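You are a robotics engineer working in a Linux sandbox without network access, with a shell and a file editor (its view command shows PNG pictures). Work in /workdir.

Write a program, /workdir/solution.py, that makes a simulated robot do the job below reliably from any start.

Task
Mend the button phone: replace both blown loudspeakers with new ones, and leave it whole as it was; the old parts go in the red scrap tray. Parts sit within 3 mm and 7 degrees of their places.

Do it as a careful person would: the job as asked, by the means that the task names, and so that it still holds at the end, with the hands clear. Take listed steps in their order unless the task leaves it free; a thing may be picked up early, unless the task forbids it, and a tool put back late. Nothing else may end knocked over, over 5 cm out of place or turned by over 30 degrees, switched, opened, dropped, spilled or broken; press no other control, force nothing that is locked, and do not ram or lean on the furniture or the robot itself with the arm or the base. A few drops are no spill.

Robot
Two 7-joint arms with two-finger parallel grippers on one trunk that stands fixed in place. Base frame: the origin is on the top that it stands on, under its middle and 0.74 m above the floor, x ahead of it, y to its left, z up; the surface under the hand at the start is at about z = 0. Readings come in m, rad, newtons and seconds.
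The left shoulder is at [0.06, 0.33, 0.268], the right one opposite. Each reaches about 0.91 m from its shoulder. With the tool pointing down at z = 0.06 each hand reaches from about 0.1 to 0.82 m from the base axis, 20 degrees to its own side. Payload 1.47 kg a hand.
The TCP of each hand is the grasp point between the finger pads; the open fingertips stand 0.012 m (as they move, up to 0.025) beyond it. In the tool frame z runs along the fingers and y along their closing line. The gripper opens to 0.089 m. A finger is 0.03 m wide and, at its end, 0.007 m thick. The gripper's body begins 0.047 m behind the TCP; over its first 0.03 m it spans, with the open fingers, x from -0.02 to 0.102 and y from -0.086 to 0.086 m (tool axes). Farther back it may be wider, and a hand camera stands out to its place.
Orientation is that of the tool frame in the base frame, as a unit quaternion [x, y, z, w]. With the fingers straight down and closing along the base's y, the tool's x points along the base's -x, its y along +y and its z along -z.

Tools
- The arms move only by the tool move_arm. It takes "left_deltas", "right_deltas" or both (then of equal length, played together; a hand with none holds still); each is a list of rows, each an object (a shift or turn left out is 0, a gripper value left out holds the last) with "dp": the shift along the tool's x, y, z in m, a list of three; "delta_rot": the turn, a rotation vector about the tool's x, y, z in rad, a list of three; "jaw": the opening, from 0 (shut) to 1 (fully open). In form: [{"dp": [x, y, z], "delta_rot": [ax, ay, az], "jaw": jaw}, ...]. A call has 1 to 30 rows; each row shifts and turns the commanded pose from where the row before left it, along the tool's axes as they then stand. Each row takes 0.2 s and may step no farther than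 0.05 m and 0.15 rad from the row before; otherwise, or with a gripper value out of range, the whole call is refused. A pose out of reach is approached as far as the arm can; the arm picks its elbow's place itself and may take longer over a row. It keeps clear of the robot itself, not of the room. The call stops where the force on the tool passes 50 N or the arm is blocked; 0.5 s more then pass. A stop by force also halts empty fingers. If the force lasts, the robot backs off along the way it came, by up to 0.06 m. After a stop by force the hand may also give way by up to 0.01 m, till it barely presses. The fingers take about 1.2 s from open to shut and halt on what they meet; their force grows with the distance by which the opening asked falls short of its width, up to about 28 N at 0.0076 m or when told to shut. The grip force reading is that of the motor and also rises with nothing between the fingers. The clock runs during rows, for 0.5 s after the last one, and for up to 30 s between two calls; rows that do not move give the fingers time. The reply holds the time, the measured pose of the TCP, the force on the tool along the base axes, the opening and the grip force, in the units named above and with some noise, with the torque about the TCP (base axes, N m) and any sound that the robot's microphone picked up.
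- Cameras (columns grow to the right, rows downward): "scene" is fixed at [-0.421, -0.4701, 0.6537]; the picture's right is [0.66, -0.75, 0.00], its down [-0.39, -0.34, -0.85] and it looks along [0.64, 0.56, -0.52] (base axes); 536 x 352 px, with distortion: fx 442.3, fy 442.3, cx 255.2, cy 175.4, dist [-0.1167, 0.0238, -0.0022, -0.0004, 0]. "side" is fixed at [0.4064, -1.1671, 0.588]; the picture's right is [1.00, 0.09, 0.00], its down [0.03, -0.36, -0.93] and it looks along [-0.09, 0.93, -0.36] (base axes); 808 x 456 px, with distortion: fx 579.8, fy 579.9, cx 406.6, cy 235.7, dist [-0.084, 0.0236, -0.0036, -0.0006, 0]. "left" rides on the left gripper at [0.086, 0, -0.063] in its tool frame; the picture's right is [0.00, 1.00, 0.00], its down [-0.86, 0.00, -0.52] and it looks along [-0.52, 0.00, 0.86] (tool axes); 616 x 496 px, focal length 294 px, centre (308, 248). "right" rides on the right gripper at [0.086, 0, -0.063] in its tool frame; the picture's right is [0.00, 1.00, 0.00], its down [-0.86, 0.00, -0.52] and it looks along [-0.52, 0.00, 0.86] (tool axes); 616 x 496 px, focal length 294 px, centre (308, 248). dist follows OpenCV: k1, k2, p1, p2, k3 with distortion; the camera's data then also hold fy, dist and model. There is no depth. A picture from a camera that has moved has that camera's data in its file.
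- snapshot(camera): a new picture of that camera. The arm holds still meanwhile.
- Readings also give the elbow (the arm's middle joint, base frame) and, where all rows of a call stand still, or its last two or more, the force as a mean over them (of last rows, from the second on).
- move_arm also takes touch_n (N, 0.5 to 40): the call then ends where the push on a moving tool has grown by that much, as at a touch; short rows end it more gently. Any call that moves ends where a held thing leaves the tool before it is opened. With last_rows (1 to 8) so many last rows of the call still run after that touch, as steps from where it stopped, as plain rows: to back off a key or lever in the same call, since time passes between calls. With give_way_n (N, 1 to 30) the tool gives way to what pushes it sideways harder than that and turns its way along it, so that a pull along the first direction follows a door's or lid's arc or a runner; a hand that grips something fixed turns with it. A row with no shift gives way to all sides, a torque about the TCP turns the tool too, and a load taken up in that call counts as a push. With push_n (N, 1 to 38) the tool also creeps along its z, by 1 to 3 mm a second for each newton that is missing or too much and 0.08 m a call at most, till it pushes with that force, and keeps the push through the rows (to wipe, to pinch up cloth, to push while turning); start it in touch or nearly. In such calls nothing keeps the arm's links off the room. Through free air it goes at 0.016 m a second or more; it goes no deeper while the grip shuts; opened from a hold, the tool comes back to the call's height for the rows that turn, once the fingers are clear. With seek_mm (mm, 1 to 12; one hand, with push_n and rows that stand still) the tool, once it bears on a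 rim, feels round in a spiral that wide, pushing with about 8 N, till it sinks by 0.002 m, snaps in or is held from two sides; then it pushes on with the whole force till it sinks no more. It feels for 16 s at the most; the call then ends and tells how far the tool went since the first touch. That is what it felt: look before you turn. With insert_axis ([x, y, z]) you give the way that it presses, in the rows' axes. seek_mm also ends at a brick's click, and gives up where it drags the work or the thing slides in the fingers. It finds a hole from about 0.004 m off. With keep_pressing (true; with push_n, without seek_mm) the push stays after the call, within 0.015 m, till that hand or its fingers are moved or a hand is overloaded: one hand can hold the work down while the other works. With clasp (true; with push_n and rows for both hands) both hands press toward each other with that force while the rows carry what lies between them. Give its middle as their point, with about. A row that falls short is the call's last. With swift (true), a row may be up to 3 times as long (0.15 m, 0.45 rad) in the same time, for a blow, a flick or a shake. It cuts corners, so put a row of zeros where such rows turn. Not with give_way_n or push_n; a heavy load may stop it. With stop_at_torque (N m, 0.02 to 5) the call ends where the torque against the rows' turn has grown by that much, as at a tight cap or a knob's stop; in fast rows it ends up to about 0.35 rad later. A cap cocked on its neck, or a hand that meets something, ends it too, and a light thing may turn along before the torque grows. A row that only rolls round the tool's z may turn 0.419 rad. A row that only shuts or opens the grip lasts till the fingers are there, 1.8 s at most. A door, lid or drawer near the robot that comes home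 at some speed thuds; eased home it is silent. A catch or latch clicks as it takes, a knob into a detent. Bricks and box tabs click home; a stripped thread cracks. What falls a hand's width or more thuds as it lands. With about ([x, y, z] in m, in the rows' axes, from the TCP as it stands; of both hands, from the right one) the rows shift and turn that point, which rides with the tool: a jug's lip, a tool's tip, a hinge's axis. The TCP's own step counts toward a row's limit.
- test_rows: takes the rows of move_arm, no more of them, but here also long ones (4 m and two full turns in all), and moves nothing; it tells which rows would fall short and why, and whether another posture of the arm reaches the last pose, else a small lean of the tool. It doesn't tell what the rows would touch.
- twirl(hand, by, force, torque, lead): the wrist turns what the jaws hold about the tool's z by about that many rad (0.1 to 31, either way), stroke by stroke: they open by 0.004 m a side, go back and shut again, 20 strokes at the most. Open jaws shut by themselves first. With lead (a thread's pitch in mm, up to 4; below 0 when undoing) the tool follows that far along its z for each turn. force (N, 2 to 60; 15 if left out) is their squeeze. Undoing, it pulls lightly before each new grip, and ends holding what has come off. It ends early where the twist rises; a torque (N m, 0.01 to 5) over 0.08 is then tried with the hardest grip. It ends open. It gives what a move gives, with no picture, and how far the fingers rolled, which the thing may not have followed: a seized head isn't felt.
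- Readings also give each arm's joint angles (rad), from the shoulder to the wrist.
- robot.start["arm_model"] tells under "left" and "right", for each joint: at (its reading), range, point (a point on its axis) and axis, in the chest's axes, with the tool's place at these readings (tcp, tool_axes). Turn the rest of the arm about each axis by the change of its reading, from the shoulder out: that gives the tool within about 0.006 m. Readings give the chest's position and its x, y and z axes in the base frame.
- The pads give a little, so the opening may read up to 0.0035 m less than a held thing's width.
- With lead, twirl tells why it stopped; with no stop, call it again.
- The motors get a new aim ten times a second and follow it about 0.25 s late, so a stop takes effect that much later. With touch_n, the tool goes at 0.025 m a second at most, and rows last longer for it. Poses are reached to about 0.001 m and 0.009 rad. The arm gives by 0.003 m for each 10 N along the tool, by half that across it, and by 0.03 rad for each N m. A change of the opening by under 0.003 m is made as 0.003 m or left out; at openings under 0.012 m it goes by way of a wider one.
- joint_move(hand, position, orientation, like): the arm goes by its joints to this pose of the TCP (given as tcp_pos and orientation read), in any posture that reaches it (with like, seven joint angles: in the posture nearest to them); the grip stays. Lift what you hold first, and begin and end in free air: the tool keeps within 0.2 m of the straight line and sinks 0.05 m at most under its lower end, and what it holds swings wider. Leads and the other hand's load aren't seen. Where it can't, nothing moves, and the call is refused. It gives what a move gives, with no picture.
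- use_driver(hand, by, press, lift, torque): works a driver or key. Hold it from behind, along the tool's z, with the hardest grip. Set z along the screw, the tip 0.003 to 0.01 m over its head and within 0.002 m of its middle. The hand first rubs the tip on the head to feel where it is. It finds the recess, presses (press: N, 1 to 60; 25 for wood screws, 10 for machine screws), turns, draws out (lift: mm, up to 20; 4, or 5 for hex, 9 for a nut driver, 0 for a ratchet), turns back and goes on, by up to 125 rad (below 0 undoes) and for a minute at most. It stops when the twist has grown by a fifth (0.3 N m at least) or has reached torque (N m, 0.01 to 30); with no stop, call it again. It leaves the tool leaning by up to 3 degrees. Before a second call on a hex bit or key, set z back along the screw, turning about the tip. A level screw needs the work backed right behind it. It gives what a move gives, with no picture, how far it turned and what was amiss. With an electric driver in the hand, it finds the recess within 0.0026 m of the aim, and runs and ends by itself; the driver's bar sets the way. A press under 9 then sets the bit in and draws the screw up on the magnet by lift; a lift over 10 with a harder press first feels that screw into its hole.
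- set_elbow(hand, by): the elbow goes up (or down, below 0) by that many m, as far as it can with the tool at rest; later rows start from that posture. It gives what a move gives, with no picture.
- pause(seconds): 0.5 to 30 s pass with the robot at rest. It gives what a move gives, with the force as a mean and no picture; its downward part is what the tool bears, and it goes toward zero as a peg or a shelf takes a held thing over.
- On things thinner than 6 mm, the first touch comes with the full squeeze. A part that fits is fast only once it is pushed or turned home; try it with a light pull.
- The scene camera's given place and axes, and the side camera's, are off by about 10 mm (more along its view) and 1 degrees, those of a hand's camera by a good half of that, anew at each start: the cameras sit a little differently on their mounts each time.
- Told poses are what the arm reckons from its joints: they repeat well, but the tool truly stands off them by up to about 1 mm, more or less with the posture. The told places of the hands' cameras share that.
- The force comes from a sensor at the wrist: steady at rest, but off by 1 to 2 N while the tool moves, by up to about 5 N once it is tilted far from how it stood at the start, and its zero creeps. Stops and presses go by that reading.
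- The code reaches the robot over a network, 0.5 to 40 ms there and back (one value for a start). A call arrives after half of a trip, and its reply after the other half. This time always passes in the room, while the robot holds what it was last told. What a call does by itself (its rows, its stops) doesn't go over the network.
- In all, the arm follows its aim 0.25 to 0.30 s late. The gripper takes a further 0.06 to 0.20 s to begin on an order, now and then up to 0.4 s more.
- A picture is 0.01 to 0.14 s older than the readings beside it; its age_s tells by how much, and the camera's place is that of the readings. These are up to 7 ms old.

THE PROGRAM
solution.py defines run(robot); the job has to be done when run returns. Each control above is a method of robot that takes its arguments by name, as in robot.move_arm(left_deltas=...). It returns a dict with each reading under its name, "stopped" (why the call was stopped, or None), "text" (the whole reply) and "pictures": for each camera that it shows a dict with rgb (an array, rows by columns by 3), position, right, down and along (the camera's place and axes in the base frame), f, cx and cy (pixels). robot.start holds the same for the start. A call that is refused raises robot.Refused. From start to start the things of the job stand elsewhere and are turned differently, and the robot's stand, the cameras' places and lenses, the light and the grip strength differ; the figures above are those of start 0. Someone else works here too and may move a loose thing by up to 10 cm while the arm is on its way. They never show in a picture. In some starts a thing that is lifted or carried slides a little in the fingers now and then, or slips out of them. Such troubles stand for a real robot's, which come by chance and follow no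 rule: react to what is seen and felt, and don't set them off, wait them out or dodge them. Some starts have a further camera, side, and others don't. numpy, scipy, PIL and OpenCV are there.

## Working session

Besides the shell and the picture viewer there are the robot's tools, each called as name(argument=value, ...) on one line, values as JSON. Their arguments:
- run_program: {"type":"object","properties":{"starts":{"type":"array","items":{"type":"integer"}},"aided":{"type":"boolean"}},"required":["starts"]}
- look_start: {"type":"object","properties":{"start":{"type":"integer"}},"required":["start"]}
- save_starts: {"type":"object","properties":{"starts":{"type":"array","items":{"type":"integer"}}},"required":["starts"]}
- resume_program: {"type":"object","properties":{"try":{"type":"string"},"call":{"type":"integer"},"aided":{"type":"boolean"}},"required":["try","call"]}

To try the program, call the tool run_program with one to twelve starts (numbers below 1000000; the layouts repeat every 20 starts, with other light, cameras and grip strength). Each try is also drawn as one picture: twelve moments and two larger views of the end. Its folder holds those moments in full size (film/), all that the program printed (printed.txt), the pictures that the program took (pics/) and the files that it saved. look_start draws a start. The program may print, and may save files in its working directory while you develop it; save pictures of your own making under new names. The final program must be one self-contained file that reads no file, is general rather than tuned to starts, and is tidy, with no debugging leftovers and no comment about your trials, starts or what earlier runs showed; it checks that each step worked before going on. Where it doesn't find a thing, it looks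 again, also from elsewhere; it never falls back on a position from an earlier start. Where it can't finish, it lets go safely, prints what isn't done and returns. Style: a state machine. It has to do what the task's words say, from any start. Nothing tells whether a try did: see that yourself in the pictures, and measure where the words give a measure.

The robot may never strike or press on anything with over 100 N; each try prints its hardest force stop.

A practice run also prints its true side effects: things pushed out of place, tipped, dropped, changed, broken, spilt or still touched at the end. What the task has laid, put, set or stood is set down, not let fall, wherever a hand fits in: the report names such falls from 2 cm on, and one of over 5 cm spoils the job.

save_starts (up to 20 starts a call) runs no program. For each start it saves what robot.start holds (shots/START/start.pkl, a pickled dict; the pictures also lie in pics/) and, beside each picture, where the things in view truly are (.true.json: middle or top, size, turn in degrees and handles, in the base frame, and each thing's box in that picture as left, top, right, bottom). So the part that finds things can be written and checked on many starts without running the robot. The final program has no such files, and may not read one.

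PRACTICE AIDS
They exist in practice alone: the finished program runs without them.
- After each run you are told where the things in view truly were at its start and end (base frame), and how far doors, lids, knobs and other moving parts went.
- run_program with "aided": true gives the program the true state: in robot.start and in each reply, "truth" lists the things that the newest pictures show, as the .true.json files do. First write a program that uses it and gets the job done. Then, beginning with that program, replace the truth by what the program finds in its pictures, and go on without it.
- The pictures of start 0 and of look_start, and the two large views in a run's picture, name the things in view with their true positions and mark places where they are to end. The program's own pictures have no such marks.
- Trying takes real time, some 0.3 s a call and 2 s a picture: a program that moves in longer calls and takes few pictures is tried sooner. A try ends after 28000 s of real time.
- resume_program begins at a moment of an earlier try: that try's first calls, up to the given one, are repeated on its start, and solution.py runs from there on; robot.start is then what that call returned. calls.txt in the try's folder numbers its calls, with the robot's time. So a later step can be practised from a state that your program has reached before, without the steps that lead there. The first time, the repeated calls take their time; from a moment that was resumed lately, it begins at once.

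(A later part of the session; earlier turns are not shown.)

```bash
cd /workdir; cat src/g_job.py
```

```text
# ---------------------------------------------------------------- the job

ASIDE, SCRAP, HOME, CHECK = "lay aside", "scrap", "fit", "check"
HOVER = 0.105                   # height of the TCP at which the fingers are above all parts
CARRY = 0.048                   # height of the underside of a carried part
CLOSED_TOP, TRAY_FLOOR, TRAY_WALL = 0.0457, 0.004, 0.004
GROUNDS = (0, 0.008, 0.016, 0.028, 0.042)   # bench, spares board, jig, circuit board, inner cover
LOOKOUTS = ((0.29, 0.18), (0.38, 0.05), (0.24, 0.02), (0.36, 0.32))     # on either side
LOOKOUT_HEIGHT = 0.45
PATIENCE = 11                   # troubles with one part before the job is given up
PRESSES = (24, 32, 40)          # forces with which a cover is pressed, one after the other
# A loudspeaker is gripped with this pitch of the tool, and this far off the middle of the fingers.
GRIP_STYLES = ((0, 0), (0, 0.008), (0, -0.008), (0.25, 0), (-0.25, 0))
FACE_DOWN_STYLES = ((-0.25, 0.006),)
TIPPING = 0.9                   # from below this tilt a loudspeaker falls onto its back
PITCH_RANGE = (-0.4, 1.15)      # of the tool, within which the hand stays clear of the bench
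# Offsets at which a part is offered to its place, the smallest first.
PROBES = 0.0008 * np.array(sorted(
    [(0, 0)] + [(x, y) for x in range(-3, 4) for y in range(-2, 3) if x * x + 2 * y * y < 10],
    key=lambda offset: np.hypot(offset[0], 1.2 * offset[1])))
# The ground under the fingertips when they stand open around a loudspeaker.
FINGERPRINTS = np.vstack([rectangle((-0.016, 0.016), span, 0.002)
                          for span in ((0.017, 0.027), (-0.027, -0.017))])
DETOURS = [flat(0, 0, 0, bearing)[:3, 0] * distance
           for distance in (0.04, 0.08) for bearing in np.radians(np.arange(0, 360, 45))]


@dataclass(frozen=True)
class Kind:
    """How a kind of part is gripped and fitted."""
    model: Model
    sunk: float             # its top in the phone, below the top of the closed phone
    bite: float             # how far the fingertips reach below its top
    rim: float              # how much too high it may stand when it misses its place
    slack: float            # how much too high it may stand when it has found its place
    handles: tuple = (0,)   # where along its length it can be gripped, the best first
    catch: float = None     # where it is pressed to snap in, below its top


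COVER = Kind(BACK_COVER, sunk=0.0, bite=0.011, rim=0.011, slack=0.003,
             handles=(0, 0.035, -0.035), catch=0.0)
INNER = Kind(INNER_COVER, sunk=0.0036, bite=0.0085, rim=0.01, slack=0.0028,
             handles=(SEAT, -SEAT), catch=0.011)
CELL = Kind(BATTERY, sunk=0.0038, bite=0.007, rim=0.011, slack=0.0013, handles=(0, 0.015, -0.015))
NEW = Kind(NEW_SPEAKER, sunk=0.0077, bite=0.0058, rim=0.0031, slack=0.0011)
BLOWN = replace(NEW, model=BLOWN_SPEAKER)


@dataclass(eq=False)
class Part:
    name: str
    kind: Kind
    home: np.ndarray        # its place in the phone
    pose: np.ndarray        # where it was last seen or put
    troubles: int = 0

    @property
    def model(self):
        return self.kind.model

    @property
    def at_home(self):
        return gap(self.pose, self.home)[0] < 0.004

    def seated(self, slack):
        """Whether it lies in its place, at most slack too high at any point."""
        off = inverse(self.home) @ self.pose
        rise = off[2, 3] + max(tilt_of(off) - 0.01, 0) * self.model.length
        return np.linalg.norm(off[:2, 3]) < 0.0015 and rise < slack


@dataclass
class Step:
    goal: str
    part: Part
    arm: Arm
    failed: list = field(default_factory=list)      # grips that came to nothing


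class Job:
    """The state machine.  Each state is a method that returns the next state."""

    def __init__(self, robot):
        self.robot = robot
        self.arms = [Arm(robot, "left"), Arm(robot, "right")]
        self.main = self.arm = None     # the arm that works on the phone; the one now at work
        self.phone = self.tray = self.bench = None
        self.parts, self.steps, self.troubles = [], [], 0
        self.in_hand = None             # pose of the held part in the tool frame
        self.tried = []                 # places at which the hand has set something down, or tried to
        self.view = None

    def run(self):
        state = self.survey
        while state:
            try:
                state = state()
            except (Trouble, self.robot.Refused) as trouble:
                print(f"trouble: {trouble}")
                state = self.after_trouble()

    @property
    def step(self):
        return self.steps[0]

    @property
    def part(self):
        return self.step.part

    # ------------------------------------------------------------ states

    def survey(self):
        """Finds the phone, the tray and the new loudspeakers from above."""
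        self.arm, views, speakers = None, [], []
        for arm in self.arms:
            arm.rise(HIGH)
        for arm in sorted(self.arms, key=lambda arm: arm.sign * arm.aim[1, 3]):
            self.go_to_lookout(arm, LOOKOUTS[0])
        for lookout in LOOKOUTS:
            for arm in self.arms:
                if lookout != LOOKOUTS[0]:
                    self.take_over(arm)
                    self.go_to_lookout(arm, lookout)
                for view in arm.looks_past_fingers():
                    views.append(view)
                    if self.phone is None:
                        self.phone = first(BACK_COVER.find(view, view.camera, 0.45, [CLOSED_TOP]))
                    if self.tray is None:
                        self.tray = first(TRAY.find(view, view.camera, 0.45, [TRAY.height]))
                    if len(speakers) < 2:
                        speakers = list(distinct(speakers + spare_speakers(view), 0.035))
            if self.phone is not None and self.tray is not None and len(speakers) >= 2:
                self.main = self.arms[0] if self.phone[1, 3] > 0 else self.arms[1]
                return partial(self.plan, views, speakers[:2])
        raise Trouble("the phone, the tray or a new loudspeaker is not to be seen")

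    def plan(self, views, speakers):
        """Measures the phone, maps the bench, and lists the steps."""
        self.bench = Bench(views, self.phone)
        self.take_over(self.main)
        self.phone = self.calibrate(BACK_COVER, at_height(self.phone, CLOSED_TOP))
        self.bench = Bench(views, self.phone)       # anew, now that the camera is measured

        def part(name, kind, along=0.0, pose=None):
            home = self.phone @ frame((along, 0, -kind.sunk))
            return Part(name, kind, home, home if pose is None else pose)

        layers = [part("back cover", COVER), part("battery", CELL), part("inner cover", INNER)]
        blown = [part("blown loudspeaker", BLOWN, along) for along in (SEAT, -SEAT)]
        new = [part("new loudspeaker", NEW, along, pose)
               for along, pose in zip((SEAT, -SEAT), speakers)]
        self.parts = layers + blown + new
        self.steps = [Step(goal, part, self.main)
                      for goal, parts in ((ASIDE, layers), (SCRAP, blown), (HOME, new + layers[::-1]))
                      for part in parts]
        return self.locate

    def locate(self):
        """Looks at the part from close above, and seeks it if it has gone."""
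        step, part = self.step, self.part
        self.take_over(step.arm)
        if part.troubles > 2:
            self.arm.swing(self.arm.handy)
        for gauge in sorted(self.parts[:3], key=lambda gauge: self.arm.stretch(gauge.pose)):
            if not self.arm.calibrated and gauge is not part:
                with suppress(Trouble):
                    self.calibrate(gauge.model, gauge.pose)
        for _ in range(5):
            above = first(pose for pose in self.grips() if self.can_grip(pose))
            if above is None:
                return self.change_hands
            expected = part.pose
            step.failed.append(above)
            self.hover(expected, heading_and_lean(above))
            seen = self.recognise(part, self.view)
            if seen is None:
                part.pose = self.seek(part)
                continue
            step.failed.pop()
            part.pose = seen
            if self.goal_is_met():
                return self.next_step
            if step.goal == CHECK:
                step.goal = HOME
                raise Trouble(f"the {part.name} has been knocked out of its place")
            if apart(seen, expected) < 0.025 and seen[:3, 2] @ expected[:3, 2] > 0.95:
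                return self.grip
        raise Trouble(f"the {part.name} is not where it seemed to be")

    def change_hands(self):
        """Leaves to the other arm what this one cannot reach."""
        step, other = self.step, self.other(self.arm)
        if step.goal in (HOME, CHECK):
            self.steps.insert(0, Step(ASIDE, step.part, other))
        else:
            step.arm = other
            if self.in_hand is not None:
                self.steps.insert(0, Step(ASIDE, step.part, self.arm))
        raise Trouble(f"the {self.arm.side} hand cannot {step.goal} the {step.part.name}")

    def grip(self):
        """Takes the part and lifts it."""
        part, arm = self.part, self.arm
        grip = first(pose for pose in self.grips(self.view) if self.can_grip(pose))
        if grip is None:
            return self.change_hands
        self.step.failed.append(grip)
        arm.move(at_height(grip, max(HOVER, grip[2, 3] + 0.03)),
                 shifted(grip, (part.kind.bite + 0.014) * UP), opening=part.model.width + 0.012)
        if arm.feel(grip, force=4, step=0.003):
            least_bite = -0.002 if part.kind is BLOWN or tilt_of(part.pose) > 0.2 else 0.0015
            if part.kind.bite - (arm.pose[2, 3] - grip[2, 3]) < least_bite:
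                raise Trouble(f"the fingers met something beside the {part.name}")
            arm.move(shifted(arm.aim, 0.001 * UP))
        arm.set_opening(0)
        if not self.fingers_on(part):
            arm.set_opening(part.model.width + 0.012)
            raise Trouble(f"the fingers missed the {part.name}")
        self.step.failed.pop()
        self.in_hand = self.centred(part, inverse(arm.pose) @ part.pose)
        arm.move(shifted(arm.aim, 0.016 * UP), step=0.004)
        self.lift()
        return self.deliver

    def deliver(self):
        return {ASIDE: self.lay_aside, SCRAP: self.scrap, HOME: self.insert}[self.step.goal]

    def lay_aside(self):
        place = first(pose for pose in self.free_places() if self.can_put(pose))
        if place is None:
            raise Trouble(f"there is no room for the {self.part.name}")
        self.carry(place)
        self.look_at_grip()
        self.set_down(place)
        return self.next_step

    def scrap(self):
        """Sets the part down in the tray, and sees that it lies there."""
        tray_is_found = False
        for _ in range(5):
            place = first(pose for pose in self.tray_places() if self.can_put(pose))
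            if place is None:
                return self.change_hands
            if tray_is_found:
                self.set_down(place)
                if not lies_in_tray(self.arm.look(), place):
                    raise Trouble(f"the {self.part.name} does not lie in the tray")
                return self.next_step
            self.carry(place)
            tray_is_found = self.find_tray() < 0.02
        raise Trouble("the tray is not where it seemed to be")

    def insert(self):
        """Lowers the part into its place by feel, and lets go."""
        part, arm = self.part, self.arm
        home = self.turned_for_reach(part.home) if part.model.round else part.home
        self.check_squareness()
        self.carry(home)
        for count, offset in enumerate(PROBES):
            if count % 6 == 0:
                self.look_at_grip()
                self.check_squareness()
                if part.model.round:
                    self.feel_depth(home)
            target = home @ frame((*offset, 0)) @ inverse(self.in_hand)
            clear = shifted(target, (part.kind.rim + 0.002) * UP)
            arm.move(clear, step=0.01)
            met = arm.feel(shifted(target, -0.004 * UP))
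            self.check_grip()
            if met and (arm.pose @ self.in_hand)[2, 3] - home[2, 3] < part.kind.slack:
                part.pose = part.home
                self.let_go()
                return self.inspect if part.kind.catch is None else self.press
            arm.move(clear, step=0.01)
        raise Trouble(f"the {part.name} does not go into its place")

    def press(self):
        """Presses a cover in its middle with the fingertips till it snaps in."""
        part, arm = self.part, self.arm
        if not self.lies_at_home(part.kind.slack):
            raise Trouble(f"the {part.name} lies askew on the phone")
        down = hand_pose(part.home[:3, 3], heading_and_lean(arm.aim)[0])
        down = shifted(down, (fingertip(0.02) - part.kind.catch) * UP)
        arm.move(shifted(down, 0.03 * UP), shifted(down, 0.007 * UP), opening=0.02, rest=3)
        for force in PRESSES:
            arm.feel(shifted(down, -0.02 * UP), force, step=0.0008)
            snapped = arm.heard("snap")
            if snapped:
                break
        with suppress(Trouble):     # the relief of the fingers can be mistaken for a slip
            arm.move(shifted(down, 0.02 * UP), step=0.01)
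        return self.inspect if snapped else partial(self.inspect, slack=0.0006)

    def inspect(self, slack=0.0015):
        if not self.lies_at_home(slack):
            raise Trouble(f"the {self.part.name} is not home")
        return self.next_step

    def next_step(self):
        step = self.steps.pop(0)
        print(f"done: {step.goal} the {step.part.name}")
        return self.locate if self.steps else self.withdraw

    def after_trouble(self):
        counter = self.part if self.steps else self
        counter.troubles += 1
        if counter.troubles > PATIENCE:
            return self.give_up
        return self.recover if self.steps else self.survey

    def recover(self):
        """Takes the step up again.

        A part that did not get into its place is first laid aside to be gripped
        anew, and the loose parts that it may have knocked are checked.
        """
        part = self.part
        if self.in_hand is not None:
            part.pose = self.arm.pose @ self.in_hand
            if self.step.goal == HOME:
                beneath = {INNER: NEW, COVER: CELL}.get(part.kind)
                self.steps[:0] = [Step(ASIDE, part, self.arm)] + [
                    Step(CHECK, other, self.arm) for other in self.parts if other.kind is beneath]
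            if self.fingers_on(part):
                self.lift()
                return self.deliver
            self.in_hand = None
            part.pose = self.fallen(part.pose)
        self.arm.rise(HOVER)
        return self.locate

    def give_up(self):
        """Tells what is left, and sets down what is held."""
< truncated lines 334-497 >
...       cost += 6 * abs(toward_finger) - (2 * toward_camera if view is None else 0)
        elif view is not None:
            foot = middle - part.model.height / 2 * UP
            prints = apply(flat(*tips[:2], foot[2], heading_and_lean(grip)[0]), FINGERPRINTS)
            cost += 8 * np.sqrt(1 - on_same_ground(view, foot, prints).mean())
        return cost

    @staticmethod
    def varied(poses):
        """The first few poses that differ well from each other."""
        kept = []
        for pose in poses:
            if all(gap(pose, other)[1] > 0.6 or abs(pose[2, 0] - other[2, 0]) > 0.1 for other in kept):
                kept.append(pose)
        return kept[:16]

    def can_grip(self, grip):
        return self.bench.room_for_hand(grip) > -0.06 and self.arm.reaches(*self.route(grip))

    def can_put(self, place):
        target = self.holding_pose(place)
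        return self.arm.reaches(*self.route(self.raised(target, CARRY)), target,
                                at_height(target, HOVER + 0.01))

    def turned_for_reach(self, place):
        """Of a place and its half turn, the one that suits the arm better."""
        def strain(pose):
            tool = self.holding_pose(pose)
            twist, cramp = abs(self.arm.twist(tool)), max(0.18 - self.arm.stretch(tool), 0)
            return twist > WRIST_RANGE, twist + 400 * cramp

        return min((place, place @ HALF_TURN), key=strain)

    def free_places(self):
        """Places on the bare bench for the held part, the handiest first."""
        model, bench = self.part.model, self.bench
        taken = np.zeros(bench.SHAPE, bool)
        for pose, thing in [(self.tray, TRAY)] + [(part.pose, part.model) for part in self.parts
                                                  if part is not self.part]:
            taken |= within(pose, thing.size, bench.points, 0.02 if thing.round else 0.01)
        rated, handle = [], self.handle()
        users = [step.arm for step in self.steps if step.part is self.part]
        for turn in np.pi / 4 * np.arange(-2, 3):
            yaw = yaw_of(self.phone) + turn
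            points = bench.bare_places(model, handle, yaw, taken)
            hand = apply(flat(0, 0, 0, yaw), (handle, 0, 0)) + points
            fair = bench.room_at(hand) > 0.09
            for arm in self.arms:
                distance = np.linalg.norm(hand[:, :2] - arm.shoulder, axis=1)
                fair &= (distance > CRAMPED) & ((distance < 0.65) | (arm not in users))
            cost = np.linalg.norm(points[:, :2] - self.phone[:2, 3], axis=1) + 0.06 * abs(turn)
            for tried in self.tried:
                cost += 0.1 * (np.linalg.norm(points[:, :2] - tried[:2, 3], axis=1) < 0.05)
            rated += [(c, *point[:2], yaw) for c, point in zip(cost[fair], points[fair])]
        places = (flat(x, y, model.height, yaw) for _, x, y, yaw in sorted(rated))
        if model.round:
            places = map(self.turned_for_reach, places)
        places = (place for place in places if self.hand_fits(self.holding_pose(place)))
        return sorted(islice(distinct(places, 0.04), 16),
                      key=lambda place: not self.is_clear([self.holding_pose(place)]))

    def hand_fits(self, tool):
        return self.bench.room_for_hand(tool) > 0 and not self.comes_down_on_things(tool)

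    def comes_down_on_things(self, tool):
        """Whether a leaning hand, or the wrist behind it, would meet the phone or the tray."""
        points, margin = apply(tool, HAND), 0.1 * np.sin(lean_of(tool)) ** 2
        return any(within(pose, size, points[points[:, 2] < top + margin], margin / 2).any()
                   for pose, size, top in ((self.phone, JIG, CLOSED_TOP),
                                           (self.tray, TRAY.size, TRAY.height)))

    def tray_places(self):
        """Places on the tray's floor for the held loudspeaker; near and roomy ones come first."""
        model, rated = self.part.model, []
        floor = at_height(self.tray, TRAY_FLOOR + model.height)
        walls = np.array(TRAY.size[:2]) / 2 - TRAY_WALL
        others = [part.pose for part in self.parts if part.kind is BLOWN and part is not self.part]
        for x, y, turn in product(range(-4, 5), range(-3, 4), range(4)):
            place = self.turned_for_reach(floor @ flat(0.008 * x, 0.007 * y, 0, turn * np.pi / 4))
            tool = self.holding_pose(place)
            prints = apply(tool @ frame((0, 0, fingertip(model.width))), FINGERPRINTS)
            room = (walls - abs(apply(inverse(floor), prints)[:, :2])).min()
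            for other in others:
                from_fingers = np.linalg.norm(prints[:, :2] - other[:2, 3], axis=1).min()
                room = min(room, from_fingers - model.width / 2, apart(place, other) - model.width)
            cost = self.arm.stretch(place) + 0.01 * abs(self.arm.twist(tool))
            cost += 0.05 * sum(apart(place, tried) < 0.01 for tried in self.tried)
            if room > 0.005:
                rated.append((cost + 10 * max(0.012 - room, 0), place))
        return [place for _, place in sorted(rated, key=lambda pair: pair[0])][:100]

    # ------------------------------------------------------------ looking and feeling

    def calibrate(self, model, spot):
        """Measures how the camera sits on the hand by views of a level part; returns its pose."""
        arm, views, poses = self.arm, [], []
        heading = min((yaw_of(spot), yaw_of(spot) + np.pi),
                      key=lambda heading: abs(wrap(heading - arm.azimuth(spot))))
        inward = np.copysign(1.1, wrap(heading - arm.azimuth(spot)))
        for along, roll, pitch in ((0, 0, 0), (0, inward, 0), (0, inward, 0.45), (0, -inward, 0),
                                   (0.03, 0, 0), (-0.03, 0, 0)):
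            target = hand_pose(spot[:3, 3], heading + roll, (0, pitch, 0))
            target = target @ frame((along, 0, -0.075))
            if abs(arm.twist(target)) > WRIST_RANGE or not self.can_grip(target):
                continue
            arm.travel(*self.route(target), opening=FULL_OPENING, rest=1)
            view = arm.look()
            near = [flat(0, 0, 0, yaw_of(spot) + turn) for turn in (-0.07, 0, 0.07)]
            heights = [spot[2, 3] + 0.007 * step for step in range(-2, 3)]
            pose = first(model.find(view, spot, 0.05, heights, near))
            if pose is not None:
                views.append(view)
                poses.append(pose)
                spot = flat(*pose[:2, 3], spot[2, 3], yaw_of(pose))
        if len(views) < 4:
            raise Trouble("the camera could not be measured")
        arm.calibrated = True
        return levelled(fit_mount(model, spot, views, poses))

    def recognise(self, part, view, span=0.13):
        """The part's pose if the view shows it within span of where it was, or None."""
        if part.kind is BLOWN and part.at_home and not part.troubles:
            return part.home
        model, from_afar = part.model, view.camera[2, 3] > 0.25
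        tops = [ground + model.height for ground in GROUNDS]
        found = [] if part.kind is BLOWN else model.confirm(view, [part.pose])
        found = found or model.find(view, part.pose, span, tops[::3] if from_afar else tops)
        if part.kind is BLOWN:
            found = [view.along_sight(pose, self.fallen(view.along_sight(pose, tops[3]))[2, 3])
                     for pose in found]
        elif part.kind is NEW:
            found = [view.settled(pose, tops) for pose in found
                     if not from_afar or amid_bench(view, pose) or self.over_jig(pose)]
            if part.troubles:
                tumbled = [pose for pose in TUMBLED_SPEAKER.find(view, part.pose, span)
                           if not self.over_jig(pose)]      # whose bolts look alike
                found = list(distinct(tumbled + found, 0.015))
        twins = [other.pose for other in self.parts if other.kind is part.kind and other is not part]
        found = [pose for pose in found if self.bench.room_at(pose[None, :3, 3]) > 0
                 and all(apart(view.along_sight(pose, twin[2, 3]), twin) > 0.015 for twin in twins)]
        return min(found, key=lambda pose: apart(pose, part.pose), default=None)

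    def over_jig(self, pose):
        return any(within(self.phone, size, pose[:3, 3]) for size in JIG_PIECES)

    def fallen(self, pose):
        """Where the part would lie if it fell straight down from this pose."""
        on_phone = within(self.phone, BACK_COVER.size, pose[:3, 3])
        return at_height(levelled(pose), GROUNDS[3 if on_phone else 0] + self.part.model.height)

    def overviews(self):
        """Yields views from above: first from over the hand's place, then from the lookouts."""
        arm = self.arm
        for height in (0.2, 0.33):
            above = at_height(arm.aim, height)
            if arm.reaches(above):
                arm.move(above, rest=1)
                yield arm.look()
        for x, y in LOOKOUTS:
            for side in (1, -1):
                with suppress(self.robot.Refused):
                    self.go_to_lookout(arm, (x, side * min(y, 0.15)))
                    yield arm.look()

    def seek(self, part):
        for view in self.overviews():
            pose = self.recognise(part, view, 0.25 if part.kind is BLOWN else 0.6)
            if pose is not None:
                return pose
        raise Trouble(f"the {part.name} is not to be seen")

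    def find_tray(self):
        """Looks where the tray stands now, with what lies in it; returns how far it has shifted."""
        for view in chain([self.arm.look()], self.overviews()):
            pose = first(TRAY.find(view, self.tray, 0.15))
            if pose is not None:
                distance = apart(pose, self.tray)
                for part in self.parts:
                    if distance > 0.02 and within(self.tray, TRAY.size, part.pose[:3, 3]):
                        part.pose = shifted(part.pose, (pose - self.tray)[:3, 3])
                self.tray = pose
                return distance
        raise Trouble("the tray is not to be seen")

    def goal_is_met(self):
        """Whether the part, as it has just been seen, needs no handling in this step."""
        goal, part = self.step.goal, self.part
        if goal == SCRAP:
            return lies_in_tray(self.view, part.pose)
        if goal == ASIDE and self.arm is self.main:
            return tilt_of(part.pose) < 0.05 and abs(part.pose[2, 3] - part.model.height) < 0.003
        return goal == CHECK and part.seated(0.0015)

    def lies_at_home(self, slack):
        """Looks whether the part is seated in its place."""
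        part = self.part
        self.hover(part.home, (heading_and_lean(self.arm.aim)[0], (0, 0, 0)))
        pose = first(part.model.confirm(self.view, [part.home]))
        if pose is not None:
            part.pose = self.view.settled(pose, [part.home[2, 3]]) if part.model.round else pose
        return pose is not None and part.seated(slack)

    def fingers_on(self, part):
        thinnest = part.model.height if part.kind is BLOWN else part.model.width
        return thinnest - 0.004 < self.arm.opening < part.model.width + 0.004

    def check_grip(self):
        if not self.fingers_on(self.part):
            raise Trouble(f"the {self.part.name} has slipped out")

    def check_squareness(self):
        if lean_of(self.in_hand) > 0.15 or self.depth_of_bite() < 0.003:
            raise Trouble(f"the {self.part.name} sits badly between the fingers")

    @staticmethod
    def centred(part, in_hand):
        """The pose in the hand after the fingers have squared the part between them."""
        held = UPSIDE_DOWN @ in_hand
        pitch = np.arctan2(held[0, 2], held[2, 2])
        turn = 0 if part.model.round or held[0, 0] > 0 else np.pi
        return UPSIDE_DOWN @ frame((held[0, 3], 0, held[2, 3]), (0, pitch, 0)) @ flat(0, 0, 0, turn)

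    def handle(self):
        """Where along its length the held part is gripped."""
        return apply(inverse(self.in_hand), (0, 0, fingertip(self.arm.opening)))[0]

    def depth_of_bite(self):
        return fingertip(self.arm.opening) - apply(self.in_hand, (self.handle(), 0, 0))[2]

    def feel_depth(self, home):
        """Sets the held loudspeaker on the ring around its seat, which tells how deep it hangs."""
        arm = self.arm
        target = home @ frame((0, 0.003, self.part.kind.rim)) @ inverse(self.in_hand)
        arm.move(shifted(target, 0.004 * UP), step=0.01)
        met = arm.feel(shifted(target, -0.006 * UP))
        self.check_grip()
        if not met:
            raise Trouble(f"the {self.part.name} does not meet the ring around its seat")
        sight = (self.in_hand - arm.mount)[:3, 3]
        self.in_hand = shifted(self.in_hand, sight * (arm.pose - target)[2, 3] / sight[2])
        arm.move(shifted(arm.aim, 0.002 * UP))

    def look_at_grip(self):
        """Measures how the held part sits between the fingers."""
        if self.part.kind is BLOWN or lean_of(self.in_hand) > TIPPING:
            return
        model, view = self.part.model, self.arm.look()
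        held = view.tool @ self.in_hand
        pose = first(model.confirm(view, [held], GRIPPED, shown=0.8))
        if pose is None:
            handle = frame((self.handle(), 0, 0))
            guesses = [held @ handle @ frame((x, 0, z), (0, pitch, 0)) @ inverse(handle)
                       for x in np.arange(-0.009, 0.01, 0.003) for z in (0, -0.003)
                       for pitch in (0, -0.15, 0.15)]
            pose = first(model.confirm(view, guesses, GRIPPED, shown=0.7))
        if pose is not None:
            self.in_hand = inverse(view.tool) @ pose


def righting(held):
    """How to pitch the tool so that a held loudspeaker tips toward its back; and the tilt then left."""
    tilt = np.arctan2(held[0, 2], -held[2, 2])
    if tilt < -2.2:
        tilt += 2 * np.pi
    pitch = np.clip(tilt - 0.7 * np.sign(tilt), *PITCH_RANGE) if abs(tilt) > TIPPING else 0
    return pitch, abs(tilt - pitch)


def on_same_ground(view, foot, points):
    """Whether the points lie on the bare patch on which a loudspeaker stands."""
    around = view.shows(bare_patches, foot + circle(0.024))
    return view.shows(bare_patches, points) == 1 + np.bincount(around, minlength=2)[1:].argmax()


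def lies_in_tray(view, pose):
    """Whether the view shows something at this pose, with the tray's red around it."""
    inside, around = (view.shows(is_red, apply(pose, circle(radius))).mean()
                      for radius in (0.004, 0.02))
    return inside < 0.7 and around > 0.5


def spare_speakers(view):
    """The new loudspeakers that a view from high above shows on the bench or the spares board."""
    poses = NEW_SPEAKER.find(view, view.camera, 0.45, [NEW_SPEAKER.height])
    return [view.along_sight(pose, NEW_SPEAKER.height + GROUNDS[1] / 2)
            for pose in poses if amid_bench(view, pose)]


def run(robot):
    Job(robot).run()
```

```bash
cd /workdir; sed -n 330,500p src/g_job.py
```

```text
        return self.locate

    def give_up(self):
        """Tells what is left, and sets down what is held."""
        for step in self.steps:
            print(f"NOT DONE: {step.goal} the {step.part.name}")
        if not self.steps:
            print("NOT DONE: the phone was not opened")
        if self.in_hand is not None:
            with suppress(Trouble, self.robot.Refused):
                self.arm.feel(self.raised(self.arm.aim, -0.005), step=0.002)
            with suppress(Trouble, self.robot.Refused):
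                self.let_go()
        return self.withdraw

    def withdraw(self):
        with suppress(Trouble, self.robot.Refused):
            if self.arm:
                self.arm.rise(0.25)
        return None

    # ------------------------------------------------------------ moving about

    def other(self, arm):
        return self.arms[arm is self.arms[0]]

    def go_to_lookout(self, arm, lookout):
        arm.swing(overlook(lookout[0], arm.sign * lookout[1], LOOKOUT_HEIGHT))

    def take_over(self, arm):
        """Gives this arm the bench; the other one waits high up on its own side."""
        if arm is self.arm:
            return
        idle = self.other(arm)
        busy = [pose for pose in (self.phone, self.tray) if pose is not None]
        for azimuth, radius in ((0, 0.3), (0.3, 0.35), (0.6, 0.38)):
            azimuth *= idle.sign
            spot = idle.shoulder + radius * np.array([np.cos(azimuth), np.sin(azimuth)])
            rest = hand_pose((*spot, HIGH), azimuth - idle.sign * 2.3)
            if all(apart(rest, pose) > 0.33 for pose in busy):
                break
        idle.swing(rest)
        self.arm = arm
        arm.swing(arm.handy)

    def route(self, target):
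        """The way to a pose: first up, then across, around or over tall things, then down."""
        height = max(self.arm.aim[2, 3], target[2, 3], HOVER if self.in_hand is None else 0)
        start, end = at_height(self.arm.aim, height), at_height(target, height)
        if height >= HIGH - 0.01:
            return start, end, target
        straight = self.arm.path([end], 0.04, 0.4)[0]
        detours = ([shifted(straight[len(straight) // 2], shift), end] for shift in DETOURS)
        way = first(way for way in chain([[end]], detours) if self.is_clear(way))
        return start, *(way or [at_height(start, HIGH), at_height(end, HIGH)]), target

    def is_clear(self, way):
        """Whether the hand keeps off tall things and its shoulder, or as far as at the ends."""
        poses = self.arm.path(way, 0.03, 0.3)[0]
        rooms = ([self.bench.room_for_hand(pose) for pose in poses],
                 [self.arm.stretch(pose) - CRAMPED for pose in poses])
        return all(min(room) > min(room[0], room[-1], 0) - 0.015 for room in rooms)

    def hover(self, pose, attitude):
        """Looks at a pose from close above, with this heading and lean of the tool."""
        above = hand_pose(pose[:3, 3], *attitude) @ frame((0, 0, -0.07))
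        above = at_height(above, max(above[2, 3], 0.09))
        self.arm.travel(*self.route(above), opening=0.07, rest=1)
        self.view = self.arm.look()

    def holding_pose(self, place):
        """The tool's pose at which the held part stands at this place, or will tip over there."""
        model, held = self.part.model, self.in_hand
        if model.round:
            tool = hand_pose((0, 0, 0), yaw_of(place), (0, righting(held)[0], 0))
            tool = shifted(tool, place[:3, 3] - model.middle(tool @ held))
        elif lean_of(held) > 0.15:
            tool = levelled(place) @ inverse(levelled(UPSIDE_DOWN @ held)) @ UPSIDE_DOWN
        else:
            tool = levelled(place) @ inverse(held)
        return self.raised(tool, place[2, 3] - model.height)

    def raised(self, tool, height):
        """The tool's pose moved up or down till the held part and the fingers end at this height."""
        model, held = self.part.model, tool @ self.in_hand
        depth = (model.height * abs(held[2, 2]) + model.length * np.sin(tilt_of(held))) / 2
        corners = apply(tool, [(x, 0, fingertip(model.width)) for x in (-0.015, 0.015)])
        return shifted(tool, (height - min(model.middle(held)[2] - depth, *corners[:, 2])) * UP)

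    def lift(self):
        self.arm.move(self.raised(self.arm.aim, CARRY), step=0.03, rest=1)
        self.check_grip()

    def carry(self, place):
        above = self.raised(self.holding_pose(place), CARRY)
        self.arm.travel(*self.route(above), step=0.03, rest=1)
        self.check_grip()

    def set_down(self, place):
        """Lowers the held part till it stands, and lets go."""
        arm, target = self.arm, self.holding_pose(place)
        self.tried.append(place)
        self.carry(place)
        met = (arm.feel(shifted(target, 0.004 * UP), force=4, step=0.004)
               or arm.feel(shifted(target, -0.012 * UP)))
        self.check_grip()
        if not met or arm.pose[2, 3] - target[2, 3] > (0.01 if self.part.model.round else 0.005):
            raise Trouble(f"the {self.part.name} found no level ground to stand on")
        self.part.pose = place
        self.let_go()

    def let_go(self):
        self.arm.move(shifted(self.arm.aim, 0.0005 * UP))
        self.arm.set_opening(min(self.arm.opening + 0.012, FULL_OPENING))
        self.in_hand = None
        self.arm.rise(HOVER)

    # ------------------------------------------------------------ choosing poses

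    def grips(self, view=None):
        """Tool poses for gripping the part, the most promising first."""
        part = self.part
        if part.at_home and tilt_of(part.pose) < 0.15 or not part.model.round:
            return self.grips_across()
        return self.grips_around(view)

    def grips_across(self):
        """Grips across the part's width; the tool leans with it, or else less than it."""
        part, kind = self.part, self.part.kind
        tilted = tilt_of(part.pose) > 0.05
        pose = part.pose if tilted else levelled(part.pose)
        slope = turn_of(inverse(levelled(pose)) @ pose)
        for ease in (0, 0.5, 1) if tilted else (0,):
            depth = kind.bite + ease * abs(slope[0]) * part.model.width / 2
            for handle in np.roll(kind.handles, -len(self.step.failed)):
                grip = (pose @ frame((handle, 0, -depth), -ease * slope) @ UPSIDE_DOWN
                        @ frame((0, 0, -fingertip(part.model.width))))
                yield from sorted((grip, grip @ HALF_TURN), key=lambda p: abs(self.arm.twist(p)))

    def grips_around(self, view):
        """Grips on a loudspeaker from all sides; one that leans is gripped as deep as can be."""
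        part, tilt = self.part, tilt_of(self.part.pose)
        deeper = np.interp(tilt, (0.15, 0.4, 1.0, 1.4, np.pi), (0, 0.0045, 0.0045, 0.0025, 0))
        spot = part.model.middle(part.pose) - (part.kind.bite - part.model.height / 2 + deeper) * UP
        headings = np.arctan2(*part.pose[1::-1, 2]) + np.radians(np.arange(0, 360, 15))
        grips = [hand_pose(spot + 0.005 * abs(pitch) * UP, heading, (0, pitch, 0))
                 @ frame((offset, 0, -fingertip(part.model.width)))
                 for pitch, offset in (FACE_DOWN_STYLES if tilt > 2.2 else GRIP_STYLES)
                 for heading in headings]
        grips = [grip for grip in grips if abs(self.arm.twist(grip)) < WRIST_RANGE]
        return self.varied(sorted(grips, key=lambda grip: self.awkwardness(grip, view)))

    def awkwardness(self, grip, view):
        """How badly a grip on a loudspeaker suits the arm, the things around it and its tilt."""
        part, arm = self.part, self.arm
        middle = part.model.middle(part.pose)
        tips = apply(grip, (0, 0, fingertip(part.model.width)))
        outward = (tips[:2] - arm.shoulder) @ (grip[:2, 3] - tips[:2]) > 0
        cost = 0.15 * abs(arm.twist(grip) - arm.twist(arm.aim))
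        cost += (4 if outward else 8) * lean_of(grip) + 60 * np.linalg.norm(tips[:2] - middle[:2])
        cost += (max(0.02 - self.bench.room_for_hand(grip), 0) / 0.04) ** 2
        cost += 10 * self.comes_down_on_things(grip)
        cost += 20 * max(righting(inverse(grip) @ part.pose)[1] - TIPPING, 0)
        for distance, angle in (gap(grip, failed) for failed in self.step.failed):
            cost += (angle < 0.4) * (2 if distance < 0.006 else 1)
        if np.sin(tilt_of(part.pose)) > 0.2:
            toward_camera, toward_finger = grip[:3, :2].T @ part.pose[:3, 2]
            cost += 6 * abs(toward_finger) - (2 * toward_camera if view is None else 0)
        elif view is not None:
            foot = middle - part.model.height / 2 * UP
            prints = apply(flat(*tips[:2], foot[2], heading_and_lean(grip)[0]), FINGERPRINTS)
```

```bash
cd /workdir; cat sl.sh; cat dev_hooks.py; cat tmp/q1.py; grep -v "^ *$" runs/031_start56/log.txt | cut -c1-170 | sed -n 1,140p
```

```text
#!/bin/sh
# short log: sl.sh run from_pattern [lines]
sed -n "/$2/,\$p" runs/$1/log.txt | grep -v "touch_n" | sed -e 's/array(//g; s/loudspeaker//; s/  */ /g; s/\[ /[/g' | cut -c1-170 | head -${3:-80}

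# ---- development only
import pickle as _pk, time as _time
np.set_printoptions(suppress=True,linewidth=200,precision=1)
_n=[0]; _J=[None]; _T=[None]
_print=print
def print(*a):
    with open('log.txt','a') as f: _print(*a,file=f)
def _sh(p): return np.r_[p[:3,3]*1e3,np.degrees(turn_of(flat(0,0,0,-yaw_of(p))@p)[:2]),np.degrees(yaw_of(p))]
def _look(self):
    r=self.robot.snapshot(camera=self.side); picture=r["pictures"][self.side]
    _n[0]+=1; J=_J[0]
    ok,buf=cv2.imencode('.png',np.asarray(picture['rgb'])[:,:,::-1])
    d={'pic':{k:v for k,v in picture.items() if k!='rgb'},'png':buf,'pose':self.pose,'mount':self.mount.copy(),'opening':self.opening,'side':self.side,'truth':r.get('truth'),
       'in_hand':J.in_hand,'part':J.steps[0].part.name if J.steps else None,'ppose':J.steps[0].part.pose if J.steps else None,'phone':J.phone}
    _pk.dump(d,open('v%03d.pkl'%_n[0],'wb'))
    tr=[(t['centre'],t['yaw'],t['tilt']) for t in r.get('truth') or [] if J.steps and J.part.name in t['name'] and 'centre' in t]
    print(f'      look v{_n[0]:03d}',tr or '')
    return View(picture,self.pose[:3,3],self.mount)
Arm.look=_look
_send=Arm.send
def _s(self,rows,**o):
    r=_send(self,rows,**o); t=self.reading['text']
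    ex=[l[:160] for l in t.split('\n') if l.startswith('heard') or 'reach' in l]
    if r or ex or o: print('      ',self.reading['t'],o or '',(r or '').replace('the force on the tool changed by as much as was asked; the commanded pose now lies on the row\'s line, as far along as the tool got','touch').replace('stopped in ','')[:200],ex or '',self.pose[:3,3]*1e3,self.read('contact_force'),self.opening)
    return r
Arm.send=_s
_reach=Arm.reaches
def _r(self,*t):
    ok=_reach(self,*t)
    if not ok: print('      no reach',self.side,t[-1][:3,3]*1e3,round(np.degrees(heading_and_lean(t[-1])[0])),round(lean_of(t[-1]),2))
    return ok
Arm.reaches=_r
_mv=Arm.move
def _m(self,*t,**k):
    try: return _mv(self,*t,**k)
    finally: _pos(self,'move')
def _pos(self,what):
    with open('posture.txt','a') as f: _print(f"{self.reading['t']:.1f}",self.side[0],what,np.round(self.pose[:3,3]*1e3).astype(int),'az',round(np.degrees(self.azimuth(self.pose))),'j',np.round(np.degrees(self.read('joint angles'))).astype(int),'elbow',np.round(np.array(self.read('elbow'))*1e3).astype(int),file=f)
Arm.move=_m
_tv=Arm.travel
def _t(self,*t,**k):
    if len(t)>3: print('      detour',[p[:3,3]*1e3 for p in t])
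    rb=self.robot; arm=self
    class R:
        def __getattr__(s,n): return getattr(rb,n)
        def set_elbow(s,**kw):
            arm.reading=rb.set_elbow(**kw); _pos(arm,'elbow'); print('      set_elbow',arm.reading['t'],arm.reading['stopped'],_sh(inverse(arm.aim)@arm.pose)); return arm.reading
    self.robot=R()
    try: return _tv(self,*t,**k)
    finally: self.robot=rb
Arm.travel=_t
def _wrap(name,after=None):
    f=getattr(Job,name)
    def g(self,*a,**k):
        _J[0]=self
        if after is None: print(f"{(self.arm or self.arms[0]).reading['t']:.0f}s {name}",self.part.name if self.steps else '',self.arm.side if self.arm else '')
        r=f(self,*a,**k)
        if after: print('   ',name,after(self,r,*a))
        return r
    setattr(Job,name,g)
for _k in 'survey plan locate change_hands grip lay_aside scrap insert press inspect recover give_up withdraw seek'.split(): _wrap(_k)
_wrap('calibrate',lambda s,r,*a:(_sh(r),_sh(inverse(CAMERA_MOUNT)@s.arm.mount)))
_wrap('recognise',lambda s,r,*a:None if r is None else (_sh(r),'home' if s.part.at_home else '',_sh(inverse(s.part.home)@r) if s.part.at_home else ''))
_wrap('look_at_grip',lambda s,r,*a:_sh(UPSIDE_DOWN@s.in_hand))
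_wrap('find_tray',lambda s,r,*a:_sh(s.tray))
_wrap('lies_at_home',lambda s,r,*a:(r,_sh(inverse(s.part.home)@s.part.pose)))
_wrap('set_down',lambda s,r,*a:_sh(a[0]))
_cg=Job.check_grip
def _c(self):
    if self.arm.reading['stopped'] and self.step.goal==HOME: print('       off home',_sh(inverse(self.part.home)@self.arm.pose@self.in_hand))
    _cg(self)
Job.check_grip=_c
_ns=Job.next_step
def _next(self):
    r=_ns(self); n=[0]
    st={k:v for k,v in self.__dict__.items() if k not in('robot','arms','main','arm','parts','steps','bench','view')}
    st['arms']=[{k:v for k,v in a.__dict__.items() if k not in('robot','reading')} for a in self.arms]
    ix=lambda a:self.arms.index(a)
    st['main'],st['arm']=ix(self.main),ix(self.arm)
    st['parts']=[dict(p.__dict__,kind=[k for k in 'COVER INNER CELL NEW BLOWN'.split() if globals()[k] is p.kind][0]) for p in self.parts]
    st['steps']=[(s.goal,self.parts.index(s.part),ix(s.arm)) for s in self.steps]
    st['bench']={k:v for k,v in self.bench.__dict__.items() if k not in ('views','points')}
    _pk.dump(st,open('state%04d.pkl'%(10*self.arm.reading['t']),'wb'))
    return r
Job.next_step=_next
def _restore(J,f):
    st=_pk.load(open(f,'rb'))
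    for a,d in zip(J.arms,st.pop('arms')): a.__dict__.update(d)
    J.main,J.arm=J.arms[st.pop('main')],J.arms[st.pop('arm')]
    J.parts=[Part(**dict(p,kind=globals()[p['kind']])) for p in st.pop('parts')]
    J.steps=[Step(g,J.parts[p],J.arms[a]) for g,p,a in st.pop('steps')]
    J.bench=Bench.__new__(Bench); J.bench.__dict__.update(st.pop('bench'))
    J.bench.points=np.dstack([np.dstack(np.indices(Bench.SHAPE))*Bench.CELL+Bench.CORNER,np.zeros(Bench.SHAPE)])
    J.__dict__.update(st); J.survey=J.locate
RESUME=None
def run(robot):
    J=Job(robot); t0=_time.time()
    if RESUME: _restore(J,RESUME)
    try: J.run()
    finally:
        L=open('log.txt').read().split('\n')
        _print(f"real {_time.time()-t0:.0f}s; done {sum(l.startswith('done') for l in L)};",[l[:90] for l in L if l.startswith(('trouble','NOT'))][:12])
_wrap('feel_depth',lambda s,r,*a:_sh(UPSIDE_DOWN@s.in_hand))

def run(robot):
    J=Job(robot); _restore(J,'/workdir/runs/026_start36/state1545.pkl')
    a=J.arms[0]
    _print(a.read('joint angles'),a.read('elbow'),a.pose[:3,3], J.arms[1].read('joint angles'))
    r=robot.test_rows(left_deltas=a.rows(a.path([at_height(a.aim,HIGH)],0.04)[0])); _print(r['text'][:600])
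    for by in (0.05,0.1):
        try:
            r=robot.set_elbow(hand='left',by=by); a.reading=r; _print(by,r['text'][:200],a.read('joint angles'),a.read('elbow'),a.pose[:3,3])
        except robot.Refused as e: _print('refused',e)
        r=robot.test_rows(left_deltas=a.rows(a.path([at_height(a.aim,HIGH)],0.04)[0])); _print(r['text'][:600])
0s survey  
      look v001 
      look v002 
      look v003 
      look v004 
27s plan  
      look v005 
      look v006 
      look v007 
      look v008 
      set_elbow 53.2 None [ 0.1 -0.   0.6 -0.2 -0.2  0.1]
      look v009 
      look v010 
    calibrate (array([175. , 159.7,  45.5,   0. ,   0. , -90.1]), array([ 4. ,  0.6,  6. , -0.2,  0.1, -0.6]))
58s locate back cover left
      look v011 [([0.175, 0.16, 0.038], -90.0, 0)]
    recognise (array([175.1, 159.7,  45.8,   0. ,   0.1, -90. ]), 'home', array([0.1, 0.1, 0.3, 0. , 0.1, 0. ]))
60s grip back cover left
       63.6 {'touch_n': 4}   [175.3 159.5  56.2] [0.1, 0.2, 0.0] 0.0698
       66.9   ['heard: pop'] [175.  159.1  72.4] [0.2, 0.1, -0.3] 0.058
68s lay_aside back cover left
      look v012 [([0.165, -0.048, 0.055], -90.0, 1)]
    look_at_grip [  0.1  -0.  -10.5   0.2   0.2   0.1]
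       75.2 {'touch_n': 4}   [164.1 -47.5  29.8] [0.1, 0.4, -0.4] 0.058
       76.9 {'touch_n': 3.0} row 6 (left hand): touch  [164.  -47.8  26. ] [0.0, 0.0, 0.6] 0.058
    set_down [164.  -48.   15.    0.    0.  -90.1]
done: lay aside the back cover
80s locate battery left
      look v013 [([0.175, 0.16, 0.036], -90.0, 0)]
    recognise (array([175. , 159.3,  41.5,  -0.5,  -0. , -90. ]), 'home', array([ 0.4, -0. , -0.2, -0.5, -0. ,  0. ]))
82s grip battery left
       85.6 {'touch_n': 4}   [175.  159.4  59.3] [0.0, 0.2, 0.1] 0.0551
90s lay_aside battery left
      look v014 [([0.413, -0.003, 0.054], -90.0, 0)]
    look_at_grip [  0.2  -0.2 -17.9  -0.    0.7   0.2]
       98.0 {'touch_n': 4}   [411.5  -3.4  32.8] [0.3, 0.0, -0.6] 0.0428
       99.9 {'touch_n': 3.0} row 7 (left hand): touch  [412.2  -3.4  29.3] [0.1, 0.5, 0.6] 0.0428
    set_down [412.   -4.   11.    0.    0.  -90.1]
done: lay aside the battery
103s locate inner cover left
      look v015 [([0.175, 0.16, 0.035], -90.0, 0)]
    recognise (array([175.1, 159.9,  42.2,   0. ,   0.2, -90. ]), 'home', array([-0.1,  0.1,  0.2,  0. ,  0.2,  0. ]))
106s grip inner cover left
       109.2 {'touch_n': 4}   [175.  111.1  56.6] [-0.2, 0.1, 0.4] 0.0634
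       112.5   ['heard: pop'] [174.9 110.9  72.8] [0.4, 0.1, -0.1] 0.0508
113s lay_aside inner cover left
      look v016 [([0.053, 0.112, 0.055], 0.0, 0)]
    look_at_grip [-48.4  -0.1 -14.1   0.1   0.6   0.1]
      set_elbow 118.7 None [ 0.2 -0.2  0.2  0.1  0.2  0.1]
       123.0 {'touch_n': 4}   [100.3 111.7  31.3] [0.2, 0.2, 0.1] 0.0508
       124.3 {'touch_n': 3.0} row 4 (left hand): touch  [100.7 111.7  29.3] [0.4, 0.4, -0.1] 0.0508
    set_down [ 52.  112.   13.5   0.    0.   -0.1]
done: lay aside the inner cover
127s locate blown loudspeaker left
      look v017 [([0.175, 0.209, 0.033], -90.0, 0), ([0.175, 0.111, 0.033], -90.0, 0)]
    recognise (array([175. , 110.7,  37.8,   0. ,   0. , -90.1]), 'home', array([ 0.,  0.,  0.,  0.,  0., -0.]))
131s grip blown loudspeaker left
       133.9 {'touch_n': 4}   [174.9 110.5  57.8] [0.1, 0.3, 0.1] 0.0346
138s scrap blown loudspeaker left
      no reach left [ 160.2 -205.2  115. ] -90 0.0
      no reach left [ 167.2 -205.2  115. ] -90 0.0
      no reach left [ 174.2 -205.2  115. ] -90 0.0
      no reach left [ 160.2 -213.2  115. ] -90 0.0
      no reach left [ 167.2 -213.2  115. ] -90 0.0
      no reach left [ 174.2 -213.2  115. ] -90 0.0
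      no reach left [ 160.2 -221.2  115. ] -90 0.0
      no reach left [ 167.2 -221.2  115. ] -90 0.0
      no reach left [ 174.2 -221.2  115. ] -90 0.0
      no reach left [ 167.4 -221.1  115. ] -45 0.0
      no reach left [ 160.2 -229.2  115. ] -90 0.0
      no reach left [ 167.2 -229.2  115. ] -90 0.0
      no reach left [ 167.  -221.1  115. ] -135 0.0
      no reach left [ 174.2 -229.2  115. ] -90 0.0
      no reach left [ 153.5 -220.9  115. ] 0 0.0
      no reach left [ 160.5 -220.9  115. ] 0 0.0
      no reach left [ 167.5 -220.9  115. ] 0 0.0
      no reach left [ 167.4 -229.1  115. ] -45 0.0
      no reach left [ 174.5 -220.9  115. ] 0 0.0
      no reach left [ 160.2 -237.2  115. ] -90 0.0
      no reach left [ 181.5 -220.9  115. ] 0 0.0
      no reach left [ 167.2 -237.2  115. ] -90 0.0
      no reach left [ 167.  -229.1  115. ] -135 0.0
      no reach left [ 174.2 -237.2  115. ] -90 0.0
      no reach left [ 153.5 -228.9  115. ] 0 0.0
      no reach left [ 160.5 -228.9  115. ] 0 0.0
      no reach left [ 167.5 -228.9  115. ] 0 0.0
      no reach left [ 167.4 -237.1  115. ] -45 0.0
      no reach left [ 174.5 -228.9  115. ] 0 0.0
      no reach left [ 153.5 -212.9  115. ] 0 0.0
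      no reach left [ 160.2 -245.2  115. ] -90 0.0
      no reach left [ 181.5 -228.9  115. ] 0 0.0
      no reach left [ 160.5 -212.9  115. ] 0 0.0
      no reach left [ 167.2 -245.2  115. ] -90 0.0
      no reach left [ 167.  -237.1  115. ] -135 0.0
      no reach left [ 167.5 -212.9  115. ] 0 0.0
      no reach left [ 174.2 -245.2  115. ] -90 0.0
      no reach left [ 174.5 -212.9  115. ] 0 0.0
      no reach left [ 153.5 -236.9  115. ] 0 0.0
      no reach left [ 160.5 -236.9  115. ] 0 0.0
      no reach left [ 181.5 -212.9  115. ] 0 0.0
      no reach left [ 146.5 -212.9  115. ] 0 0.0
      no reach left [ 167.5 -236.9  115. ] 0 0.0
      no reach left [ 167.4 -245.1  115. ] -45 0.0
      no reach left [ 174.5 -236.9  115. ] 0 0.0
      no reach left [ 160.2 -253.2  115. ] -90 0.0
      no reach left [ 181.5 -236.9  115. ] 0 0.0
      no reach left [ 167.2 -253.2  115. ] -90 0.0
      no reach left [ 167.  -245.1  115. ] -135 0.0
      no reach left [ 174.2 -253.2  115. ] -90 0.0
      no reach left [ 153.5 -244.9  115. ] 0 0.0
      no reach left [ 160.5 -244.9  115. ] 0 0.0
      no reach left [ 160.4 -221.1  115. ] -45 0.0
      no reach left [ 146.5 -220.9  115. ] 0 0.0
      no reach left [ 167.5 -244.9  115. ] 0 0.0
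      no reach left [ 167.4 -253.1  115. ] -45 0.0
      no reach left [ 174.5 -244.9  115. ] 0 0.0
      no reach left [ 160.2 -261.2  115. ] -90 0.0
      no reach left [ 181.5 -244.9  115. ] 0 0.0
      no reach left [ 167.2 -261.2  115. ] -90 0.0
      no reach left [ 167.  -253.1  115. ] -135 0.0
      no reach left [ 174.2 -261.2  115. ] -90 0.0
      no reach left [ 174.  -221.1  115. ] -135 0.0
      no reach left [ 188.5 -212.9  115. ] 0 0.0
      no reach left [ 153.5 -252.9  115. ] 0 0.0
      no reach left [ 174.4 -221.1  115. ] -45 0.0
      no reach left [ 160.5 -252.9  115. ] 0 0.0
      no reach left [ 160.4 -229.1  115. ] -45 0.0
      no reach left [ 160.  -221.1  115. ] -135 0.0
      no reach left [ 146.5 -228.9  115. ] 0 0.0
      no reach left [ 167.5 -252.9  115. ] 0 0.0
      no reach left [ 174.5 -252.9  115. ] 0 0.0
      no reach left [ 160.2 -269.2  115. ] -90 0.0
      no reach left [ 181.5 -252.9  115. ] 0 0.0
      no reach left [ 160.4 -213.1  115. ] -45 0.0
      no reach left [ 167.2 -269.2  115. ] -90 0.0
      no reach left [ 167.4 -213.1  115. ] -45 0.0
      no reach left [ 174.2 -269.2  115. ] -90 0.0
      no reach left [ 174.  -229.1  115. ] -135 0.0
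      no reach left [ 188.5 -220.9  115. ] 0 0.0
      no reach left [ 174.4 -213.1  115. ] -45 0.0
```

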